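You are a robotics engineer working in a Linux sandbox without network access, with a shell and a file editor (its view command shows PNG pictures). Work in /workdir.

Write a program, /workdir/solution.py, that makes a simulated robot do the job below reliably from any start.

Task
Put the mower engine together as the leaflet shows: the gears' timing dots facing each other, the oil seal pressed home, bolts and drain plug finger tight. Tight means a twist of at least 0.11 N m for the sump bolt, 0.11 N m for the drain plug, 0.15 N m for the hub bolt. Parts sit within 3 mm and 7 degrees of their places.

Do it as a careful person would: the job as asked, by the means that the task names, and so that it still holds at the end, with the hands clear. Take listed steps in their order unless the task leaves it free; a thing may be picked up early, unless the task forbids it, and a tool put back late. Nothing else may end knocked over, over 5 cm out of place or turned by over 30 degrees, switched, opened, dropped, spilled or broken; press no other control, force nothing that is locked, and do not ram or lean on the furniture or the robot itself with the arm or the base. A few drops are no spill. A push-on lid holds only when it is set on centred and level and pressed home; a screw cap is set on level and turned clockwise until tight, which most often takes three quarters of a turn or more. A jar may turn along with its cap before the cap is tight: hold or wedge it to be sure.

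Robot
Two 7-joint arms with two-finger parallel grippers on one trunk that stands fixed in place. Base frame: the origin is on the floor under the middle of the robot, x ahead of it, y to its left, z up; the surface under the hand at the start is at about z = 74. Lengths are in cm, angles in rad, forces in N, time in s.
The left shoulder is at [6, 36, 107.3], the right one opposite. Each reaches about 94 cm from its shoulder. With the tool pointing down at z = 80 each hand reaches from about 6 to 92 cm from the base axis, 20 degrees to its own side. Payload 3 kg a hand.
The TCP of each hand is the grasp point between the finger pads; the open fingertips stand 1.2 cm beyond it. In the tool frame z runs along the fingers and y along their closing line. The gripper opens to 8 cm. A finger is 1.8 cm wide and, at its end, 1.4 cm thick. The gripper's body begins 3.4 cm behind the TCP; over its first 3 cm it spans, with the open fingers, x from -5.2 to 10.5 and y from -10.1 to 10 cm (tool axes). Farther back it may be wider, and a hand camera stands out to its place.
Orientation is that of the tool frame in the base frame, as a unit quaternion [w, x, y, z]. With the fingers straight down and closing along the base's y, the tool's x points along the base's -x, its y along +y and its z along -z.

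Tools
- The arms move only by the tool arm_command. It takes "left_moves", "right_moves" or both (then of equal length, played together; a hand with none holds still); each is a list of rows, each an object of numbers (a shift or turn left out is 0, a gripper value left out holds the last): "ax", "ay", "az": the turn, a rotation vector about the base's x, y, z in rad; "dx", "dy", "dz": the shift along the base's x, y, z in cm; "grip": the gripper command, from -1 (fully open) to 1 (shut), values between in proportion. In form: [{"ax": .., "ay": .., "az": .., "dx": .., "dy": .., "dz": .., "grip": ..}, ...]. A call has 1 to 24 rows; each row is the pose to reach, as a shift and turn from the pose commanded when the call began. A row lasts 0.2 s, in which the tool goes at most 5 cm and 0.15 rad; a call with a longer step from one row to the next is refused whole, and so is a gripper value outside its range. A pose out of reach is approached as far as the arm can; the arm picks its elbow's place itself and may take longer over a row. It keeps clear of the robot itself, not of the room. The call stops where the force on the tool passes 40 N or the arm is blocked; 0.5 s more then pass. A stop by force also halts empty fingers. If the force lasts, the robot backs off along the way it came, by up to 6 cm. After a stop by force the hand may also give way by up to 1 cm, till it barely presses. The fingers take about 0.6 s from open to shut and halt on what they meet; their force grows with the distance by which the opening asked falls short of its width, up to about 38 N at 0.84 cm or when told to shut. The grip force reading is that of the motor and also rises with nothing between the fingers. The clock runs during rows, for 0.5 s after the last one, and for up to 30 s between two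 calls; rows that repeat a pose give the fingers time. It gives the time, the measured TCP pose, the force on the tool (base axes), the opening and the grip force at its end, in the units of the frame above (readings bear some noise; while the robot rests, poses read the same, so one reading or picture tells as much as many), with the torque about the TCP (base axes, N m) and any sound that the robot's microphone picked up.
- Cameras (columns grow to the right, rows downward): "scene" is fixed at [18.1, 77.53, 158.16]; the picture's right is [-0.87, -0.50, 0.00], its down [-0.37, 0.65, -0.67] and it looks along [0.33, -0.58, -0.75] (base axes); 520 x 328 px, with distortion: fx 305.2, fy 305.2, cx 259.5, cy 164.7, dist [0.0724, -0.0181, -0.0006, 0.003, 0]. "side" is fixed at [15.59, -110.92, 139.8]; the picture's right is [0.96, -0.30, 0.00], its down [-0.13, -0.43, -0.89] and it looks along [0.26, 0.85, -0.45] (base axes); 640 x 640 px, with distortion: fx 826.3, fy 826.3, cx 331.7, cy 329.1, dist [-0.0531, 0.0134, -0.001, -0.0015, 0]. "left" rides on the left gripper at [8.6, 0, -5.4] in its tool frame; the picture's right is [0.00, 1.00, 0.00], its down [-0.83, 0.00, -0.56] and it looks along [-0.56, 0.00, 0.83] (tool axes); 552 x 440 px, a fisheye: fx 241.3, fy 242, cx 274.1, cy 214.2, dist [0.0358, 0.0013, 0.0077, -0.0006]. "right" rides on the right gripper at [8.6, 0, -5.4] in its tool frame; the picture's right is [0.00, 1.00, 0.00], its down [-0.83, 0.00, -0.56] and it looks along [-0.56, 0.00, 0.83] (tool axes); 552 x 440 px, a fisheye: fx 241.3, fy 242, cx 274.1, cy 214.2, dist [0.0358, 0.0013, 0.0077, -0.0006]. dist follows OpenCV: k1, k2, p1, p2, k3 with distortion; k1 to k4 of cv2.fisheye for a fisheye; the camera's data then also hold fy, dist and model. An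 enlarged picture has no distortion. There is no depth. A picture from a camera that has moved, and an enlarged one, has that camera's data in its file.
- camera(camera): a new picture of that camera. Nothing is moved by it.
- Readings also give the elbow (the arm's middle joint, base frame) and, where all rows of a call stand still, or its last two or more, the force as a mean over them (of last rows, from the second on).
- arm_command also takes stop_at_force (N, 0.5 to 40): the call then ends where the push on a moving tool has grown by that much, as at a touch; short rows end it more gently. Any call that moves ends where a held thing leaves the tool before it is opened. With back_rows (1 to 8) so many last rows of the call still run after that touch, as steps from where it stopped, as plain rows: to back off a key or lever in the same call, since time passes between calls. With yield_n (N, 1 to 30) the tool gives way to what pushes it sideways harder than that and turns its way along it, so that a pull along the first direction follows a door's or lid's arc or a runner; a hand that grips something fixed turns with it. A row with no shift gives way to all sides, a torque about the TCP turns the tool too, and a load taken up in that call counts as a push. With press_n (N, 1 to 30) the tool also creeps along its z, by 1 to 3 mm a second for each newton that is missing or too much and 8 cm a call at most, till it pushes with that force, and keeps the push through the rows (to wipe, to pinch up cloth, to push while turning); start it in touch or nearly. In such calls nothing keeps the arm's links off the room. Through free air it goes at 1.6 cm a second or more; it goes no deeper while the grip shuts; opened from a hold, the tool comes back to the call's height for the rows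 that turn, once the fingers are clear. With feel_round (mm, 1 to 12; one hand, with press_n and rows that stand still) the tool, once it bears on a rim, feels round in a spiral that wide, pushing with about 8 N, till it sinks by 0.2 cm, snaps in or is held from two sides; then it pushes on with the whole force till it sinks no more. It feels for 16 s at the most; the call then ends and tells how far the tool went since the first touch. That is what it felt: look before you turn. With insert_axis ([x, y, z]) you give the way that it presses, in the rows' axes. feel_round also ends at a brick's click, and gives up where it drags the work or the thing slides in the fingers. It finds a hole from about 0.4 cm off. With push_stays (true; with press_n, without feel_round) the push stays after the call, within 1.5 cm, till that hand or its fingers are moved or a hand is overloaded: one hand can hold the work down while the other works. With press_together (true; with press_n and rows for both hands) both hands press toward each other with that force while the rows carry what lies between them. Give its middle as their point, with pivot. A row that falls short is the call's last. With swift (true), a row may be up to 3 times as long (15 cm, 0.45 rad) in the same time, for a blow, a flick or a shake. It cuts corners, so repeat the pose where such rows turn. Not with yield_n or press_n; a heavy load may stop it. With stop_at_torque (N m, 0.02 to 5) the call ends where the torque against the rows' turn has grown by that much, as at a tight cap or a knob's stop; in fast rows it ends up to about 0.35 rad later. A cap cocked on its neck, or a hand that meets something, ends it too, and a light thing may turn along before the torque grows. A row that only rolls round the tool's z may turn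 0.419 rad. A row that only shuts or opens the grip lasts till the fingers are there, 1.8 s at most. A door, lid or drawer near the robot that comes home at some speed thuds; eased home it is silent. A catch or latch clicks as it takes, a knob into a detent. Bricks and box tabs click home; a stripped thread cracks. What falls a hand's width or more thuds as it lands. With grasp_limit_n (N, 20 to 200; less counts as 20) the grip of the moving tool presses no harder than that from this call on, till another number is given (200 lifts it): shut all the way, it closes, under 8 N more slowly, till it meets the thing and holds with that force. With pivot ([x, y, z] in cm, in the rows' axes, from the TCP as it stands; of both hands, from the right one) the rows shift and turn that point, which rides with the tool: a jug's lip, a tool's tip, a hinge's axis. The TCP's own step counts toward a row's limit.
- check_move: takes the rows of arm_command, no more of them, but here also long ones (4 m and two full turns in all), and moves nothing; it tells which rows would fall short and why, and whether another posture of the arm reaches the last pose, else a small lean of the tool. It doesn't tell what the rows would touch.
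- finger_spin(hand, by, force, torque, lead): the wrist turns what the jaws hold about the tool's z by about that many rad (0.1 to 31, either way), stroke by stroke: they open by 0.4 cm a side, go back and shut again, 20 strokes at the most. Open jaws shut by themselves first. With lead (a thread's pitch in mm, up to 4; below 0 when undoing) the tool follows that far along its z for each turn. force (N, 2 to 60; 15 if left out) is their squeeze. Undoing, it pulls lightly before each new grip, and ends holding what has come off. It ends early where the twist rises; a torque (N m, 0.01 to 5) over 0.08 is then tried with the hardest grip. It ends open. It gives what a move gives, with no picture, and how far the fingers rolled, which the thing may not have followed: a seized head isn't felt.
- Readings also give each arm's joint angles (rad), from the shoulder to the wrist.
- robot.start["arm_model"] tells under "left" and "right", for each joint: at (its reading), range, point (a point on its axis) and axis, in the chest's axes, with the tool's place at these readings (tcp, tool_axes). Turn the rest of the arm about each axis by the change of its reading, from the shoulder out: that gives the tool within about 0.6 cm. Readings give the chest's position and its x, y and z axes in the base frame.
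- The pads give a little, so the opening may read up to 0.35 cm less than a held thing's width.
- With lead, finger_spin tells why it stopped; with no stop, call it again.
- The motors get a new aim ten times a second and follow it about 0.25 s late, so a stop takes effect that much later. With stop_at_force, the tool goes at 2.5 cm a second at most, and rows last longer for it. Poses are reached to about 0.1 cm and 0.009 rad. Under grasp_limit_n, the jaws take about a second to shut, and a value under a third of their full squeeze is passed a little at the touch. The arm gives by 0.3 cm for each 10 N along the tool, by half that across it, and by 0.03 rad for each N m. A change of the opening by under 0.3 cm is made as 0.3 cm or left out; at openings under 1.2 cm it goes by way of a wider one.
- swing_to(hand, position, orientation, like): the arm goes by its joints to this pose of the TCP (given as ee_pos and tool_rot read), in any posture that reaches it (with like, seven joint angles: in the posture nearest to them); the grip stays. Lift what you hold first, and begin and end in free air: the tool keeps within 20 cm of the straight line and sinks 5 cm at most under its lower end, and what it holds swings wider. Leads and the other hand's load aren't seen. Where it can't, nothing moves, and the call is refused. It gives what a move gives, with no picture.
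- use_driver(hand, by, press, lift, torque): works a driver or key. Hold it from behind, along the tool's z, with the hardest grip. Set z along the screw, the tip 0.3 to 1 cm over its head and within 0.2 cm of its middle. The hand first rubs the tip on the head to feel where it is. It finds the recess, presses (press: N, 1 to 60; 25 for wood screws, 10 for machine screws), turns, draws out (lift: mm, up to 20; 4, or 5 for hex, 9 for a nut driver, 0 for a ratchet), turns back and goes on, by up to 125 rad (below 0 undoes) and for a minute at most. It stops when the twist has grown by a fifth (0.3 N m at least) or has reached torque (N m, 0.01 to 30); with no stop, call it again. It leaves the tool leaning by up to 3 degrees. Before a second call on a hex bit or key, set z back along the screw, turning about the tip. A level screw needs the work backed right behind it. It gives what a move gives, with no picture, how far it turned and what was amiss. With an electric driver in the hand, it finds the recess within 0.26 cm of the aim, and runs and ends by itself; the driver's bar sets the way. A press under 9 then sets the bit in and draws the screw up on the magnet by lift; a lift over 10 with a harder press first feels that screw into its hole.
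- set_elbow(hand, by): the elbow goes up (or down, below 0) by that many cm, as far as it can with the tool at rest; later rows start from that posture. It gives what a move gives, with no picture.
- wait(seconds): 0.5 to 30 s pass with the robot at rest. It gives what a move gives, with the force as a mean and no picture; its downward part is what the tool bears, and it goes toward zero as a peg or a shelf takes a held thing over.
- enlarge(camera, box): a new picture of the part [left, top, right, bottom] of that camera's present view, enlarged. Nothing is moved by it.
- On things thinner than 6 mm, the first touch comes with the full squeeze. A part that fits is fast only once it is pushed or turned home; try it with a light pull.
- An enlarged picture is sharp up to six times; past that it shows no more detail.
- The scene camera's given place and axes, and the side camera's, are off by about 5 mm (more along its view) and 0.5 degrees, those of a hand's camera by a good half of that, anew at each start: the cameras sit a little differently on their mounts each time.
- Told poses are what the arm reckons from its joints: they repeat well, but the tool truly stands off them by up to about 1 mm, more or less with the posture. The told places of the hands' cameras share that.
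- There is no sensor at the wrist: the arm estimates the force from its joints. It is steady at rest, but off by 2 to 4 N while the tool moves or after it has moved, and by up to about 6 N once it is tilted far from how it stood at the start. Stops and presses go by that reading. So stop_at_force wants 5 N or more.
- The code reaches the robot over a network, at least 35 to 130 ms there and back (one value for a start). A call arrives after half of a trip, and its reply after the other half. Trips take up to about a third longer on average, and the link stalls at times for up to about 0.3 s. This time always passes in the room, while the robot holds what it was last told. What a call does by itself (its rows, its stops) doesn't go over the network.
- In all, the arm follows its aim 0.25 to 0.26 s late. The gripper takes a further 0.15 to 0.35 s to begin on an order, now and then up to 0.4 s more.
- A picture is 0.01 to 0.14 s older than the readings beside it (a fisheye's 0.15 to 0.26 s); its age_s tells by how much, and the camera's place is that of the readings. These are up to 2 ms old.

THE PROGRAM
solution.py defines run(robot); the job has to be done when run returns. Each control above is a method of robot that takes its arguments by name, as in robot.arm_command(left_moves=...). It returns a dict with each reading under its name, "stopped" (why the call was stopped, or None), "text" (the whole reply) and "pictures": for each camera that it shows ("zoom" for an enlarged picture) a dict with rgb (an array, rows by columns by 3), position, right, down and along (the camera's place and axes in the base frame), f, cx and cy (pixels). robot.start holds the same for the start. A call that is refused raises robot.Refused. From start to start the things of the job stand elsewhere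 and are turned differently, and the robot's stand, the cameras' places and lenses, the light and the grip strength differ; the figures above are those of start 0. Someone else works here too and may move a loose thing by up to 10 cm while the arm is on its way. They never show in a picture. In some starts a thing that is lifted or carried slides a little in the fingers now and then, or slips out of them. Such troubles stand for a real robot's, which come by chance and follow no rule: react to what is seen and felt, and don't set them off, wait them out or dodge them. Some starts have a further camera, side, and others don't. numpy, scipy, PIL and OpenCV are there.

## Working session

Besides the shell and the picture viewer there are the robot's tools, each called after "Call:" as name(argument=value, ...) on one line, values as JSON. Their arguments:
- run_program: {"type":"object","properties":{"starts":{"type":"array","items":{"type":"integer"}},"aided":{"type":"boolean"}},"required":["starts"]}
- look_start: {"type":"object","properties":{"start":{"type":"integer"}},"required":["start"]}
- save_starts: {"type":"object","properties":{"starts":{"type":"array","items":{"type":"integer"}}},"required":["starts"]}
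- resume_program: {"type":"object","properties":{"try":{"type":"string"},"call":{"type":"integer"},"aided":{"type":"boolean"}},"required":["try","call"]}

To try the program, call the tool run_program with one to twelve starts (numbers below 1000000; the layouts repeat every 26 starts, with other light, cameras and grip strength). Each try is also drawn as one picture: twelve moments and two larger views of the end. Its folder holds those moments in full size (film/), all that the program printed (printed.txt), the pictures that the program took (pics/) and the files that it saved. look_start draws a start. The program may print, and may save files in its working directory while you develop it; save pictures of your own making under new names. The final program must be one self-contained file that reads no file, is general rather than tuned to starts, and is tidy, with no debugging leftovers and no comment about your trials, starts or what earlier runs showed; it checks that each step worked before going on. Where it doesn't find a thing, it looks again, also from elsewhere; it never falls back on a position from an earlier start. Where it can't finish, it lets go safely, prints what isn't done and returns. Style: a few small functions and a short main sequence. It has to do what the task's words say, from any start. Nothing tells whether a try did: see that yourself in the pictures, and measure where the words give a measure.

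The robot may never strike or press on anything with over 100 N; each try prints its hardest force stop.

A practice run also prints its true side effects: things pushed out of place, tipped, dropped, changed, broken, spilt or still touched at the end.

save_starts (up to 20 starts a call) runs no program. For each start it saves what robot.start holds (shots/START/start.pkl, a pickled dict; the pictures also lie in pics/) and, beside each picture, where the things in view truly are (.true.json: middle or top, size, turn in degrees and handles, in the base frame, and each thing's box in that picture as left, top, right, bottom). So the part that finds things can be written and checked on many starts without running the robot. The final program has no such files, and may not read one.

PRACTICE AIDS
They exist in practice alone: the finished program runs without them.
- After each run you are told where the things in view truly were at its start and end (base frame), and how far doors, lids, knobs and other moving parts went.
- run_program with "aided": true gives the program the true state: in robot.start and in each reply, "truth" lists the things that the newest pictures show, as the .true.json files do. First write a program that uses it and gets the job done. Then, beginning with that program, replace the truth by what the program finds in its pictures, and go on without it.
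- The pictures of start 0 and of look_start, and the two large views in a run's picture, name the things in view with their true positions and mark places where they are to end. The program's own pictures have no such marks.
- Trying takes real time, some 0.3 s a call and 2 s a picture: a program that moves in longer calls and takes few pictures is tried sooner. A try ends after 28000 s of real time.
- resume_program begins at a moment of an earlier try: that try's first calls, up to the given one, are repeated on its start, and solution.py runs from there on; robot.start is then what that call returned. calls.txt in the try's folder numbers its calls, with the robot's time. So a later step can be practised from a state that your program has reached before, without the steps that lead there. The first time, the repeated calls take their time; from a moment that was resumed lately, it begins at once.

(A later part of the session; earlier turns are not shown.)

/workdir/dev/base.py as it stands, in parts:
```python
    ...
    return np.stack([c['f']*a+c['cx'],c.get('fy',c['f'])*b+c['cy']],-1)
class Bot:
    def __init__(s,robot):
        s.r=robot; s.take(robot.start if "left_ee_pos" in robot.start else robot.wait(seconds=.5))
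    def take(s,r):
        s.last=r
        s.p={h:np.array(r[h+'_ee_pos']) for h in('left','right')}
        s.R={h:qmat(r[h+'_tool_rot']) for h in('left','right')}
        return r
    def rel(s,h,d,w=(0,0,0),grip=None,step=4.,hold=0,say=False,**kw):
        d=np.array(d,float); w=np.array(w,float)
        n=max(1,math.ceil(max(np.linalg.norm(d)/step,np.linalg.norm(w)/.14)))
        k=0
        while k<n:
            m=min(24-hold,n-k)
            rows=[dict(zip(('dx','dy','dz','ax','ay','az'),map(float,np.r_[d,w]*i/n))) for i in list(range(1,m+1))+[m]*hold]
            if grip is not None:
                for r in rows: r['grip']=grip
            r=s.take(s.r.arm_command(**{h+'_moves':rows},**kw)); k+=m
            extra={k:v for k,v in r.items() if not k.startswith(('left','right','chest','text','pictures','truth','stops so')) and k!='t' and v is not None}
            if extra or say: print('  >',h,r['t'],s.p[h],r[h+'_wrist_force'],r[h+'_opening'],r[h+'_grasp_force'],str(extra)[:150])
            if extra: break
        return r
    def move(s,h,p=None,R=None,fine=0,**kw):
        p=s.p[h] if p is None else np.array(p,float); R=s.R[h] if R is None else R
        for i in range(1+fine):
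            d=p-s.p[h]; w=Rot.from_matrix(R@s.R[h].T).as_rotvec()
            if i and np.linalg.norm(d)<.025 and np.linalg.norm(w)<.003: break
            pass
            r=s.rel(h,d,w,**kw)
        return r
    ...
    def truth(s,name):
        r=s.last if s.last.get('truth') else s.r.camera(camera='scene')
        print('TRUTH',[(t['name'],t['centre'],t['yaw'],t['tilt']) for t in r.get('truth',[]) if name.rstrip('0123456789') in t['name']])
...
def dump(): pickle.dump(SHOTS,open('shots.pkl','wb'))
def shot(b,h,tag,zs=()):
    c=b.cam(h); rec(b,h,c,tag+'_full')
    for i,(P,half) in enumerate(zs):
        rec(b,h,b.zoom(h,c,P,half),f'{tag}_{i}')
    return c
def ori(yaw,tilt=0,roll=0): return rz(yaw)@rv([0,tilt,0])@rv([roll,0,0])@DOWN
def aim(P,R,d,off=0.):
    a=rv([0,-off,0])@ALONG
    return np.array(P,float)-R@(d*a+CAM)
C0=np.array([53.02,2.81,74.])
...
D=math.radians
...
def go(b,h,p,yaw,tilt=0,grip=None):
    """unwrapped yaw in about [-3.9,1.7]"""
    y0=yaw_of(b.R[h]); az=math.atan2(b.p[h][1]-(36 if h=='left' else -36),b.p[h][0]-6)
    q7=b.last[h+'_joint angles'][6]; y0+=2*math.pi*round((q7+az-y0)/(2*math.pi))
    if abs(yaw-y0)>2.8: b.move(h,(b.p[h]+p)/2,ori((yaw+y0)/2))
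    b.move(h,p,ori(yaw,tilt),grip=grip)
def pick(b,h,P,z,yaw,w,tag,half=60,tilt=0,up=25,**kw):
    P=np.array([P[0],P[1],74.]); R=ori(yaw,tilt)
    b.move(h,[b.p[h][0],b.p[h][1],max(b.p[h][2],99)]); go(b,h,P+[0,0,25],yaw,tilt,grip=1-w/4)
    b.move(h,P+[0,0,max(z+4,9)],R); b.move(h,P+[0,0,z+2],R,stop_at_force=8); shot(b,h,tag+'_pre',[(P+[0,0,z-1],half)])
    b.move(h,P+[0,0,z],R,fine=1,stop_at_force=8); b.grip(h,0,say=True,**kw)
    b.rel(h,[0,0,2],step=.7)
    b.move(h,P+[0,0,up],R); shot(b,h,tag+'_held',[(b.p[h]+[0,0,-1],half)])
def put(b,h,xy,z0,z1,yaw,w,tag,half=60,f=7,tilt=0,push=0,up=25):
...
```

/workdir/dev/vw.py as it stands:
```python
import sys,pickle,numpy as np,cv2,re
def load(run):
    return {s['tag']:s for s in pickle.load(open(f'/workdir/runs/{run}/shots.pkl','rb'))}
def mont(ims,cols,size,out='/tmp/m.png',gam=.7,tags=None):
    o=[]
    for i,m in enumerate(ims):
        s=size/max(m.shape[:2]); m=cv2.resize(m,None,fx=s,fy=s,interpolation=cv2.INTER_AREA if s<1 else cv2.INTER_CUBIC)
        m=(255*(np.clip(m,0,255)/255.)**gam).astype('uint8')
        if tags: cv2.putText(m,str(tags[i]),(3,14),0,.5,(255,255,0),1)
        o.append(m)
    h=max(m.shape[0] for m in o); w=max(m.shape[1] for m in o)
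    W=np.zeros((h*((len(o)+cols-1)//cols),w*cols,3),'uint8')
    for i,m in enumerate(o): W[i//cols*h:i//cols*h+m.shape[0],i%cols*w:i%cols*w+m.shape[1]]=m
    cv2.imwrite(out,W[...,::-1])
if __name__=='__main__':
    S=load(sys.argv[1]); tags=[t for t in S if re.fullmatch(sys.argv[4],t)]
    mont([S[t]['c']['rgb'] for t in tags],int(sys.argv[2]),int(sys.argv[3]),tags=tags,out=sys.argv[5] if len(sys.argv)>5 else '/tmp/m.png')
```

```bash
cd /workdir; cut -c1-150 runs/009_start0/printed.txt | head -70; python3 dev/vw.py 009_start0 5 380 '(cam|governor gear|spool|strainer|dowel)_(down|after)_0'
```

```text
  > left 74.6 [45.29 25.73 81.41] [-1.9, 0.0, -0.6] 1.34 38.2 {}
TRUTH [('camshaft', [53.0, 8.3, 83.6], -85.0, 0)]
  > left 95.6 [53.05  8.18 83.82] [-1.4, 0.8, -1.4] 1.34 38.4 {'stopped': "stopped in row 10 (left hand): the force on the tool changed by as much as 
TRUTH [('camshaft', [53.1, 8.2, 80.4], -85.0, 1)]
  > left 96.8 [53.04  8.18 83.82] [-1.4, 0.8, -1.1] 3.05 0.1 {}
TRUTH [('camshaft', [53.0, 8.2, 80.4], -84.0, 0)]
  > left 109.7 [70.95 15.19 76.54] [-1.9, -0.4, -0.7] 1.46 37.8 {}
TRUTH [('governor gear', [48.0, 6.8, 86.0], 104.0, 0)]
  > left 124.2 [47.98  6.86 83.52] [-0.1, -0.5, 0.4] 1.46 37.9 {'stopped': "stopped in row 12 (left hand): the force on the tool changed by as much as
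TRUTH [('governor gear', [48.0, 6.8, 82.1], 104.0, 0)]
  > left 125.5 [47.99  6.86 83.52] [0.0, -0.4, 0.3] 2.95 0.0 {}
TRUTH [('governor gear', [48.0, 6.9, 82.1], 104.0, 0)]
  > left 140.4 [64.58 13.3  75.67] [-2.4, 1.0, -0.1] 1.2 38.4 {}
TRUTH [('governor spool', [47.9, 6.9, 86.0], -139.0, 0)]
  > left 156.3 [48.05  6.82 84.74] [-1.2, 0.5, -0.2] 1.2 37.8 {'stopped': "stopped in row 8 (left hand): the force on the tool changed by as much as w
TRUTH [('governor spool', [48.0, 6.8, 83.8], -139.0, 0)]
  > left 157.6 [48.06  6.82 84.74] [-1.2, 0.5, -0.1] 2.59 0.1 {}
TRUTH [('governor spool', [48.0, 6.8, 83.8], -139.0, 0)]
  > right 172.5 [ 42.71 -25.36  77.4 ] [1.9, 1.7, -0.3] 1.87 38.0 {}
TRUTH [('oil strainer', [47.5, -0.6, 92.8], 149.0, 0)]
  > right 186.5 [47.37 -0.55 90.12] [0.5, 0.2, -0.2] 1.87 37.8 {}
TRUTH [('oil strainer', [47.4, -0.5, 88.2], 149.0, 0)]
  > right 189.2 [47.39 -0.55 88.65] [1.9, 0.2, 1.3] 1.87 37.7 {}
TRUTH [('oil strainer', [47.4, -0.5, 86.8], 150.0, 0)]
  > right 191.9 [47.38 -0.54 87.2 ] [1.9, 1.0, -0.5] 1.87 38.1 {}
TRUTH [('oil strainer', [47.4, -0.5, 85.3], 150.0, 0)]
  > right 193.6 [47.38 -0.54 87.2 ] [1.7, 1.1, -0.2] 2.95 0.1 {}
TRUTH [('oil strainer', [47.7, 0.9, 82.0], 166.0, 70)]
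  > right 211.8 [ 39.53 -18.52  76.39] [1.6, 0.6, 0.2] 3.65 37.7 {}
TRUTH [('thrust washer', [53.0, 2.9, 93.7], -90.0, 0)]
  > right 223.5 [53.05  2.87 88.94] [2.4, 0.7, 1.0] 3.65 38.0 {}
TRUTH [('thrust washer', [53.0, 2.9, 88.1], -90.0, 0)]
  > right 224.7 [53.05  2.88 88.96] [2.4, 0.8, 0.9] 4.97 0.1 {}
TRUTH [('thrust washer', [53.0, 2.8, 83.3], -80.0, 0)]
  > right 236.3 [ 38.42 -10.66  76.9 ] [2.2, 0.0, 1.3] 0.86 38.5 {}
TRUTH [('dowel pin', [75.2, -19.3, 75.2], -74.0, 0), ('dowel pin', [51.0, -3.4, 84.3], -28.0, 1)]
  > right 251.2 [51.11 -3.57 84.76] [4.3, -0.6, 1.0] 0.86 37.9 {'stopped': "stopped in row 5 (right hand): the force on the tool changed by as much as
TRUTH [('dowel pin', [75.2, -19.3, 75.2], -74.0, 0), ('dowel pin', [51.1, -3.5, 83.1], -28.0, 1)]
  > right 253.2 [51.09 -3.55 84.77] [4.2, -1.1, 1.6] 0.86 37.8 {'stopped': "stopped in row 6 (right hand): the force on the tool changed by as much as
TRUTH [('dowel pin', [75.2, -19.3, 75.2], -74.0, 0), ('dowel pin', [51.1, -3.5, 83.1], -28.0, 1)]
  > right 255.8 [51.11 -3.5  84.11] [-1.0, -2.8, 21.6] 0.86 38.1 {}
TRUTH [('dowel pin', [75.2, -19.3, 75.2], -74.0, 0), ('dowel pin', [51.1, -3.5, 82.4], -27.0, 3)]
  > right 258.0 [51.11 -3.5  84.1 ] [3.2, 0.4, 1.2] 2.16 0.0 {}
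TRUTH [('dowel pin', [75.2, -19.3, 75.2], -74.0, 0), ('dowel pin', [51.1, -3.5, 82.4], -27.0, 3)]
  > right 274.7 [ 75.19 -19.3   76.82] [1.7, 1.6, 0.2] 0.89 38.3 {}
  > right 286.8 [52.19 13.91 86.72] [2.8, 4.2, -1.1] 0.89 38.2 {'stopped': "stopped in row 4 (right hand): the force on the tool changed by as much as
TRUTH [('dowel pin', [52.1, 13.9, 84.6], -74.0, 1), ('dowel pin', [51.1, -3.5, 82.4], -27.0, 3)]
  > right 288.9 [52.17 13.91 85.7 ] [2.1, 5.6, -1.4] 0.89 38.5 {'stopped': "stopped in row 3 (right hand): the force on the tool changed by as much as
TRUTH [('dowel pin', [52.2, 13.9, 84.1], -74.0, 1), ('dowel pin', [51.1, -3.5, 82.4], -27.0, 3)]
  > right 291.5 [52.13 13.84 84.7 ] [-1.0, 3.6, 10.1] 0.89 37.8 {}
TRUTH [('dowel pin', [52.2, 13.9, 83.1], -74.0, 1), ('dowel pin', [51.1, -3.5, 82.4], -27.0, 3)]
  > right 294.1 [52.17 13.88 83.82] [-1.4, 2.5, 22.0] 0.89 38.1 {}
TRUTH [('dowel pin', [52.1, 13.9, 82.3], -75.0, 2), ('dowel pin', [51.1, -3.5, 82.4], -27.0, 3)]
  > right 296.3 [52.17 13.88 83.79] [1.4, 0.2, -0.1] 2.18 0.2 {}
TRUTH [('dowel pin', [52.1, 13.9, 82.2], -75.0, 2), ('dowel pin', [51.1, -3.5, 82.4], -27.0, 3)]
TRUTH [('crank gear', [53.0, 2.8, 82.1], -86.0, 0), ('camshaft', [53.1, 8.2, 80.4], -85.0, 1), ('governor gear', [48.0, 6.9, 82.1], 104.0, 0), ('gover
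```

View /tmp/m.png

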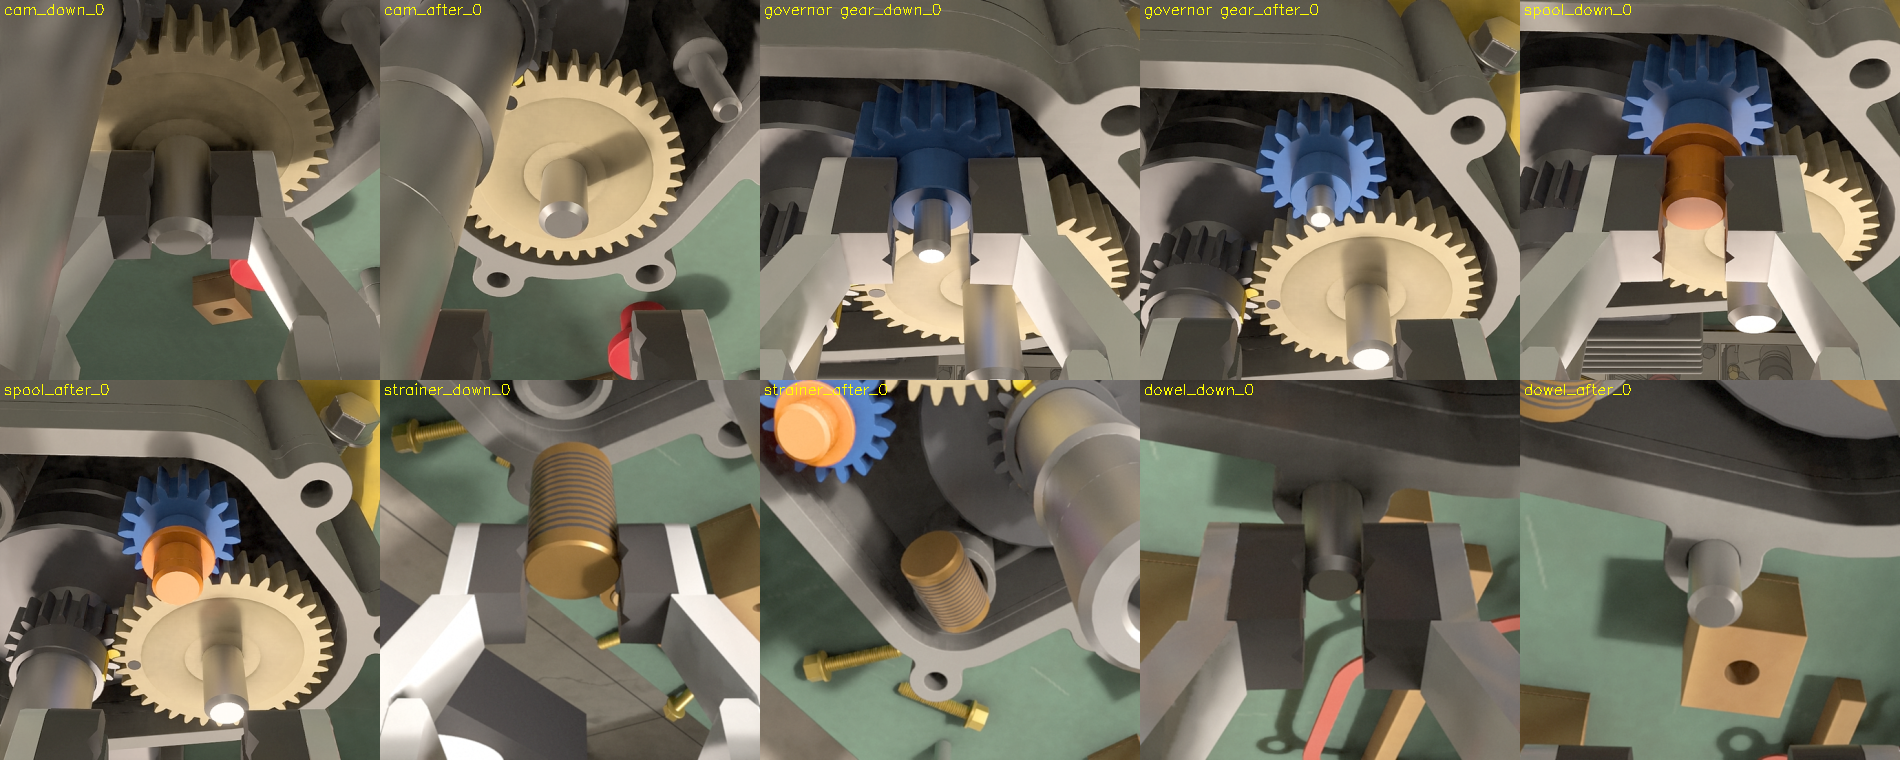

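```bash
cd /workdir; tail -3 runs/009_start0/calls.txt; python3 - <<'EOF'
s=open('dev/base.py').read()
a=s.index("            extra={k"); b=s.index("            if extra: break")
s=s[:a]+'''            extra=notes(r)
            if extra or say: print('  >',h,r['t'],s.p[h],r[h+'_wrist_force'],r[h+'_ft_torque'],r[h+'_opening'],r[h+'_grasp_force'],extra)
'''+s[b:]
s=s.replace("if extra: break","if r['stopped']: break")
s=s.replace("class Bot:",'''def notes(r):
    return [l for l in r['text'].split('\\n') if not l.startswith(('left_','right_','t:','chest','stops so')) and 'joints allow' not in l]
class Bot:''')
open('dev/base.py','w').write(s)
EOF
cat dev/base.py > solution.py; cat >> solution.py <<'EOF'
def run(robot):
    b=Bot(robot); L,h='left','right'
    E=C0+[0,2,8]
    for k,(yaw,tilt,d,off) in enumerate([(0,.55,28,0),(-1,.2,28,0),(-2.4,.2,27,.2),(1.0,.2,27,.1),(2.0,.3,27,.2)]):
        R=ori(yaw,tilt); p=aim(E,R,d,off); p[2]=max(p[2],98); go(b,h,p,yaw,tilt)
        shot(b,h,f'case{k}',[(E,105)])
    parts=dict(plug=[49.5,-35.5,78.5],seal=[70.3,-2.4,74.4],bolt=[40.7,-7.6,74.7],gask=[61.1,-23.8,75.3],racks=[44,-26,76],leaf=[85,2,85])
    for n,P in parts.items():
        for i,(yaw,tilt,d,off) in enumerate([(0,.3,19,.3),(1.0,-.2,21,0),(-1.57,-.2,21,0)]):
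            big=n in('gask','racks','leaf')
            if big: d+=10
            if n=='seal': yaw,tilt=[(0,.55),(2.4,.1),(-2.2,.1)][i]
            R=ori(yaw,tilt); p=aim(P,R,d,off); p[2]=max(p[2],86)
            if n=='leaf': yaw,tilt=0,-.4; p=np.array([[60,-25,108],[60,0,108],[66,-10,100]][i])
            b.move(h,[b.p[h][0],b.p[h][1],100]); go(b,h,np.array([p[0],p[1],100]),yaw,tilt); b.move(h,p,stop_at_force=9)
            shot(b,h,f'{n}{i}',[(P,125 if big else 46)])
    # press dowels
    for xy,yaw in (([-1.92,-6.31],D(-55)),([-.87,11.05],D(0))):
        P=C0+[xy[0],xy[1],0]
        b.move(h,[b.p[h][0],b.p[h][1],100]); go(b,h,P+[0,0,25],yaw if xy[1]<0 else D(90),grip=1); b.move(h,P+[0,0,12],fine=1,stop_at_force=8)
        b.rel(h,[0,0,-3],step=.3,stop_at_force=6,say=True)
        for f in (15,30): b.rel(h,[0,0,0],hold=8,press_n=f,say=True); b.truth('dowel')
        b.rel(h,[0,0,-.6],step=.1,say=True); b.truth('dowel')
        b.rel(h,[0,0,4])
    # gasket
    G=np.array([62.7,-26.17]); g=np.array([-7.92,3.4])
    pick(b,h,G+g,2.1,D(90),3,'gasket',130,tilt=-.3,up=27); b.truth('gasket')
    put(b,h,g,11.5,8.9,D(90),2,'gasket',130,tilt=-.3,up=27)
    go(b,h,np.array([45,-35,104]),0)
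    h='left'
    pick(b,h,[47.38,42.8],5.6,D(-10),6.5,'cover',130,up=27); b.truth('cover')
    put(b,h,[0,0],24,14.9,D(0),6,'cover',130,up=27)
    b.truth('')
    dump()
EOF
```

```text
278 297.3 s camera
279 297.4 s enlarge
280 298.7 s arm_command
```

Call:
resume_program(try="009_start0", call=280, aided=true)

```text
start 0: the program ran to its end; ended at 521 s after 180 calls; force stops 3, the hardest at 42 N; side effects: none; picture: runs/010_start0/film.png
truly, at the start (base frame, cm): crank gear middle [74.5, 35.2, 75.1], turned -44.0 degrees; camshaft middle [45.2, 25.7, 78.0], turned 4.0 degrees; governor gear middle [70.9, 15.2, 75.1], turned 104.0 degrees; governor spool middle [64.6, 13.3, 74.7], turned 79.0 degrees; oil strainer middle [42.7, -25.3, 75.5], turned -86.0 degrees; thrust washer middle [39.5, -18.5, 75.5], turned -90.0 degrees; dowel pin middle [75.2, -19.3, 75.2], turned -74.0 degrees; dowel pin middle [38.4, -10.7, 75.2], turned 82.0 degrees; sump gasket middle [61.1, -23.8, 75.3], turned -90.0 degrees; sump cover middle [46.2, 45.4, 76.6], turned -100.0 degrees; drive pulley middle [73.2, 25.0, 74.9], turned 44.0 degrees; drive hub middle [55.9, 26.7, 75.6], turned -152.0 degrees; oil seal middle [70.3, -2.4, 74.4], turned -92.0 degrees; sump bolt middle [35.9, -24.2, 74.6], turned -108.0 degrees; sump bolt middle [35.1, -35.5, 74.6], turned -31.0 degrees; sump bolt middle [40.7, -7.6, 74.7], turned 27.0 degrees
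truly, at the end (base frame, cm): crank gear middle [53.0, 2.8, 82.1], turned -92.0 degrees; camshaft middle [53.0, 8.2, 80.4], turned -88.0 degrees; governor gear middle [48.0, 6.8, 82.1], turned 107.0 degrees; governor spool middle [64.6, 13.3, 74.7], turned 79.0 degrees; oil strainer middle [47.6, -0.7, 82.7], turned 149.0 degrees; thrust washer middle [53.0, 2.8, 83.3], turned -97.0 degrees; dowel pin middle [75.2, -19.3, 75.2], turned -74.0 degrees; dowel pin middle [52.6, -8.2, 74.5], turned -34.0 degrees; sump gasket middle [61.1, -23.8, 75.3], turned -90.0 degrees; sump cover middle [46.5, 32.2, 76.6], turned -103.0 degrees; drive pulley middle [73.2, 25.0, 74.9], turned 44.0 degrees; drive hub middle [56.5, 26.8, 75.6], turned -144.0 degrees; oil seal middle [70.3, -2.4, 74.4], turned -92.0 degrees; sump bolt middle [35.9, -24.2, 74.6], turned -108.0 degrees; sump bolt middle [35.1, -35.5, 74.6], turned -31.0 degrees; sump bolt middle [40.7, -7.6, 74.7], turned 27.0 degrees
0.29, -0.1] 4.39 38.0 []
TRUTH [('sump cover', [46.3, 45.4, 97.8], -100.0, 4)]
  > left 513.3 [ 49.12  31.16 101.  ] [-1.2, 1.1, -6.6] [-0.28, -0.26, -0.02] 4.39 37.7 ['left hand out of reach, approached as far as the arm can: row 4 (row 4: the arm would meet the other arm; short by 2.9 cm and 0.017 rad)']
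  > left 514.1 [ 49.11  31.2  101.01] [-1.3, 1.1, -6.6] [-0.29, -0.26, -0.02] 4.39 37.9 ['left hand out of reach, approached as far as the arm can: row 1 (row 1: the arm would meet the other arm; short by 3.6 cm and 0.017 rad)']
  > left 514.9 [ 49.11  31.2  101.01] [-1.3, 1.1, -6.6] [-0.28, -0.27, -0.02] 4.39 37.7 ['left hand out of reach, approached as far as the arm can: row 1 (row 1: the arm would meet the other arm; short by 3.6 cm and 0.017 rad)']
TRUTH [('sump cover', [48.0, 33.7, 97.9], -98.0, 4)]
  > left 518.0 [49.11 31.17 97.15] [0.4, 2.4, -5.0] [-0.24, 0.05, -0.07] 4.39 38.3 ["stopped in row 12 (left hand): the force on the tool changed by as much as was asked (hand on the other arm); the commanded pose now lies on the row's line, as far along as the tool got"]
TRUTH [('sump cover', [48.0, 33.7, 94.0], -98.0, 4)]
  > left 519.4 [49.12 31.17 97.19] [-0.3, 0.4, -0.3] [-0.08, -0.01, -0.09] 6.0 0.0 ['heard: thud']
  > left 520.3 [ 49.04  31.14 100.52] [-0.5, 1.1, -1.4] [-0.05, -0.06, 0.03] 6.0 0.0 ['left hand out of reach, approached as far as the arm can: row 2 (row 2: the arm would meet the other arm; short by 1.6 cm and 0.0 rad)']
TRUTH [('sump cover', [46.5, 32.2, 76.6], -103.0, 0)]
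  > left 521.3 [ 49.06  31.14 100.51] [-0.4, 1.0, -1.4] [-0.03, -0.06, 0.03] 6.0 0.1 ['left hand out of reach, approached as far as the arm can: row 1 (row 1: the arm would meet the other arm; short by 3.6 cm and 0.017 rad)']
TRUTH [('crank gear', [53.0, 2.8, 82.1], -92.0, 0), ('camshaft', [53.0, 8.2, 80.4], -88.0, 0), ('governor gear', [48.0, 6.8, 82.1], 107.0, 0), ('governor spool', [64.6, 13.3, 74.7], 79.0, 0), ('oil strainer', [47.6, -0.7, 82.7], 149.0, 0), ('thrust washer', [53.0, 2.8, 83.3], -97.0, 0), ('dowel pin', [75.2, -19.3, 75.2], -74.0, 0), ('dowel pin', [52.6, -8.2, 74.5], -34.0, 90), ('sump gasket', [61.1, -23.8, 75.3], -90.0, 0), ('sump cover', [46.5, 32.2, 76.6], -103.0, 0), ('drive pulley', [73.2, 25.0, 74.9], 44.0, 0), ('drive hub', [56.5, 26.8, 75.6], -144.0, 0), ('oil seal', [70.3, -2.4, 74.4], -92.0, 0), ('sump bolt', [35.9, -24.2, 74.6], -108.0, 83), ('sump bolt', [35.1, -35.5, 74.6], -31.0, 83), ('sump bolt', [40.7, -7.6, 74.7], 27.0, 83)]
```

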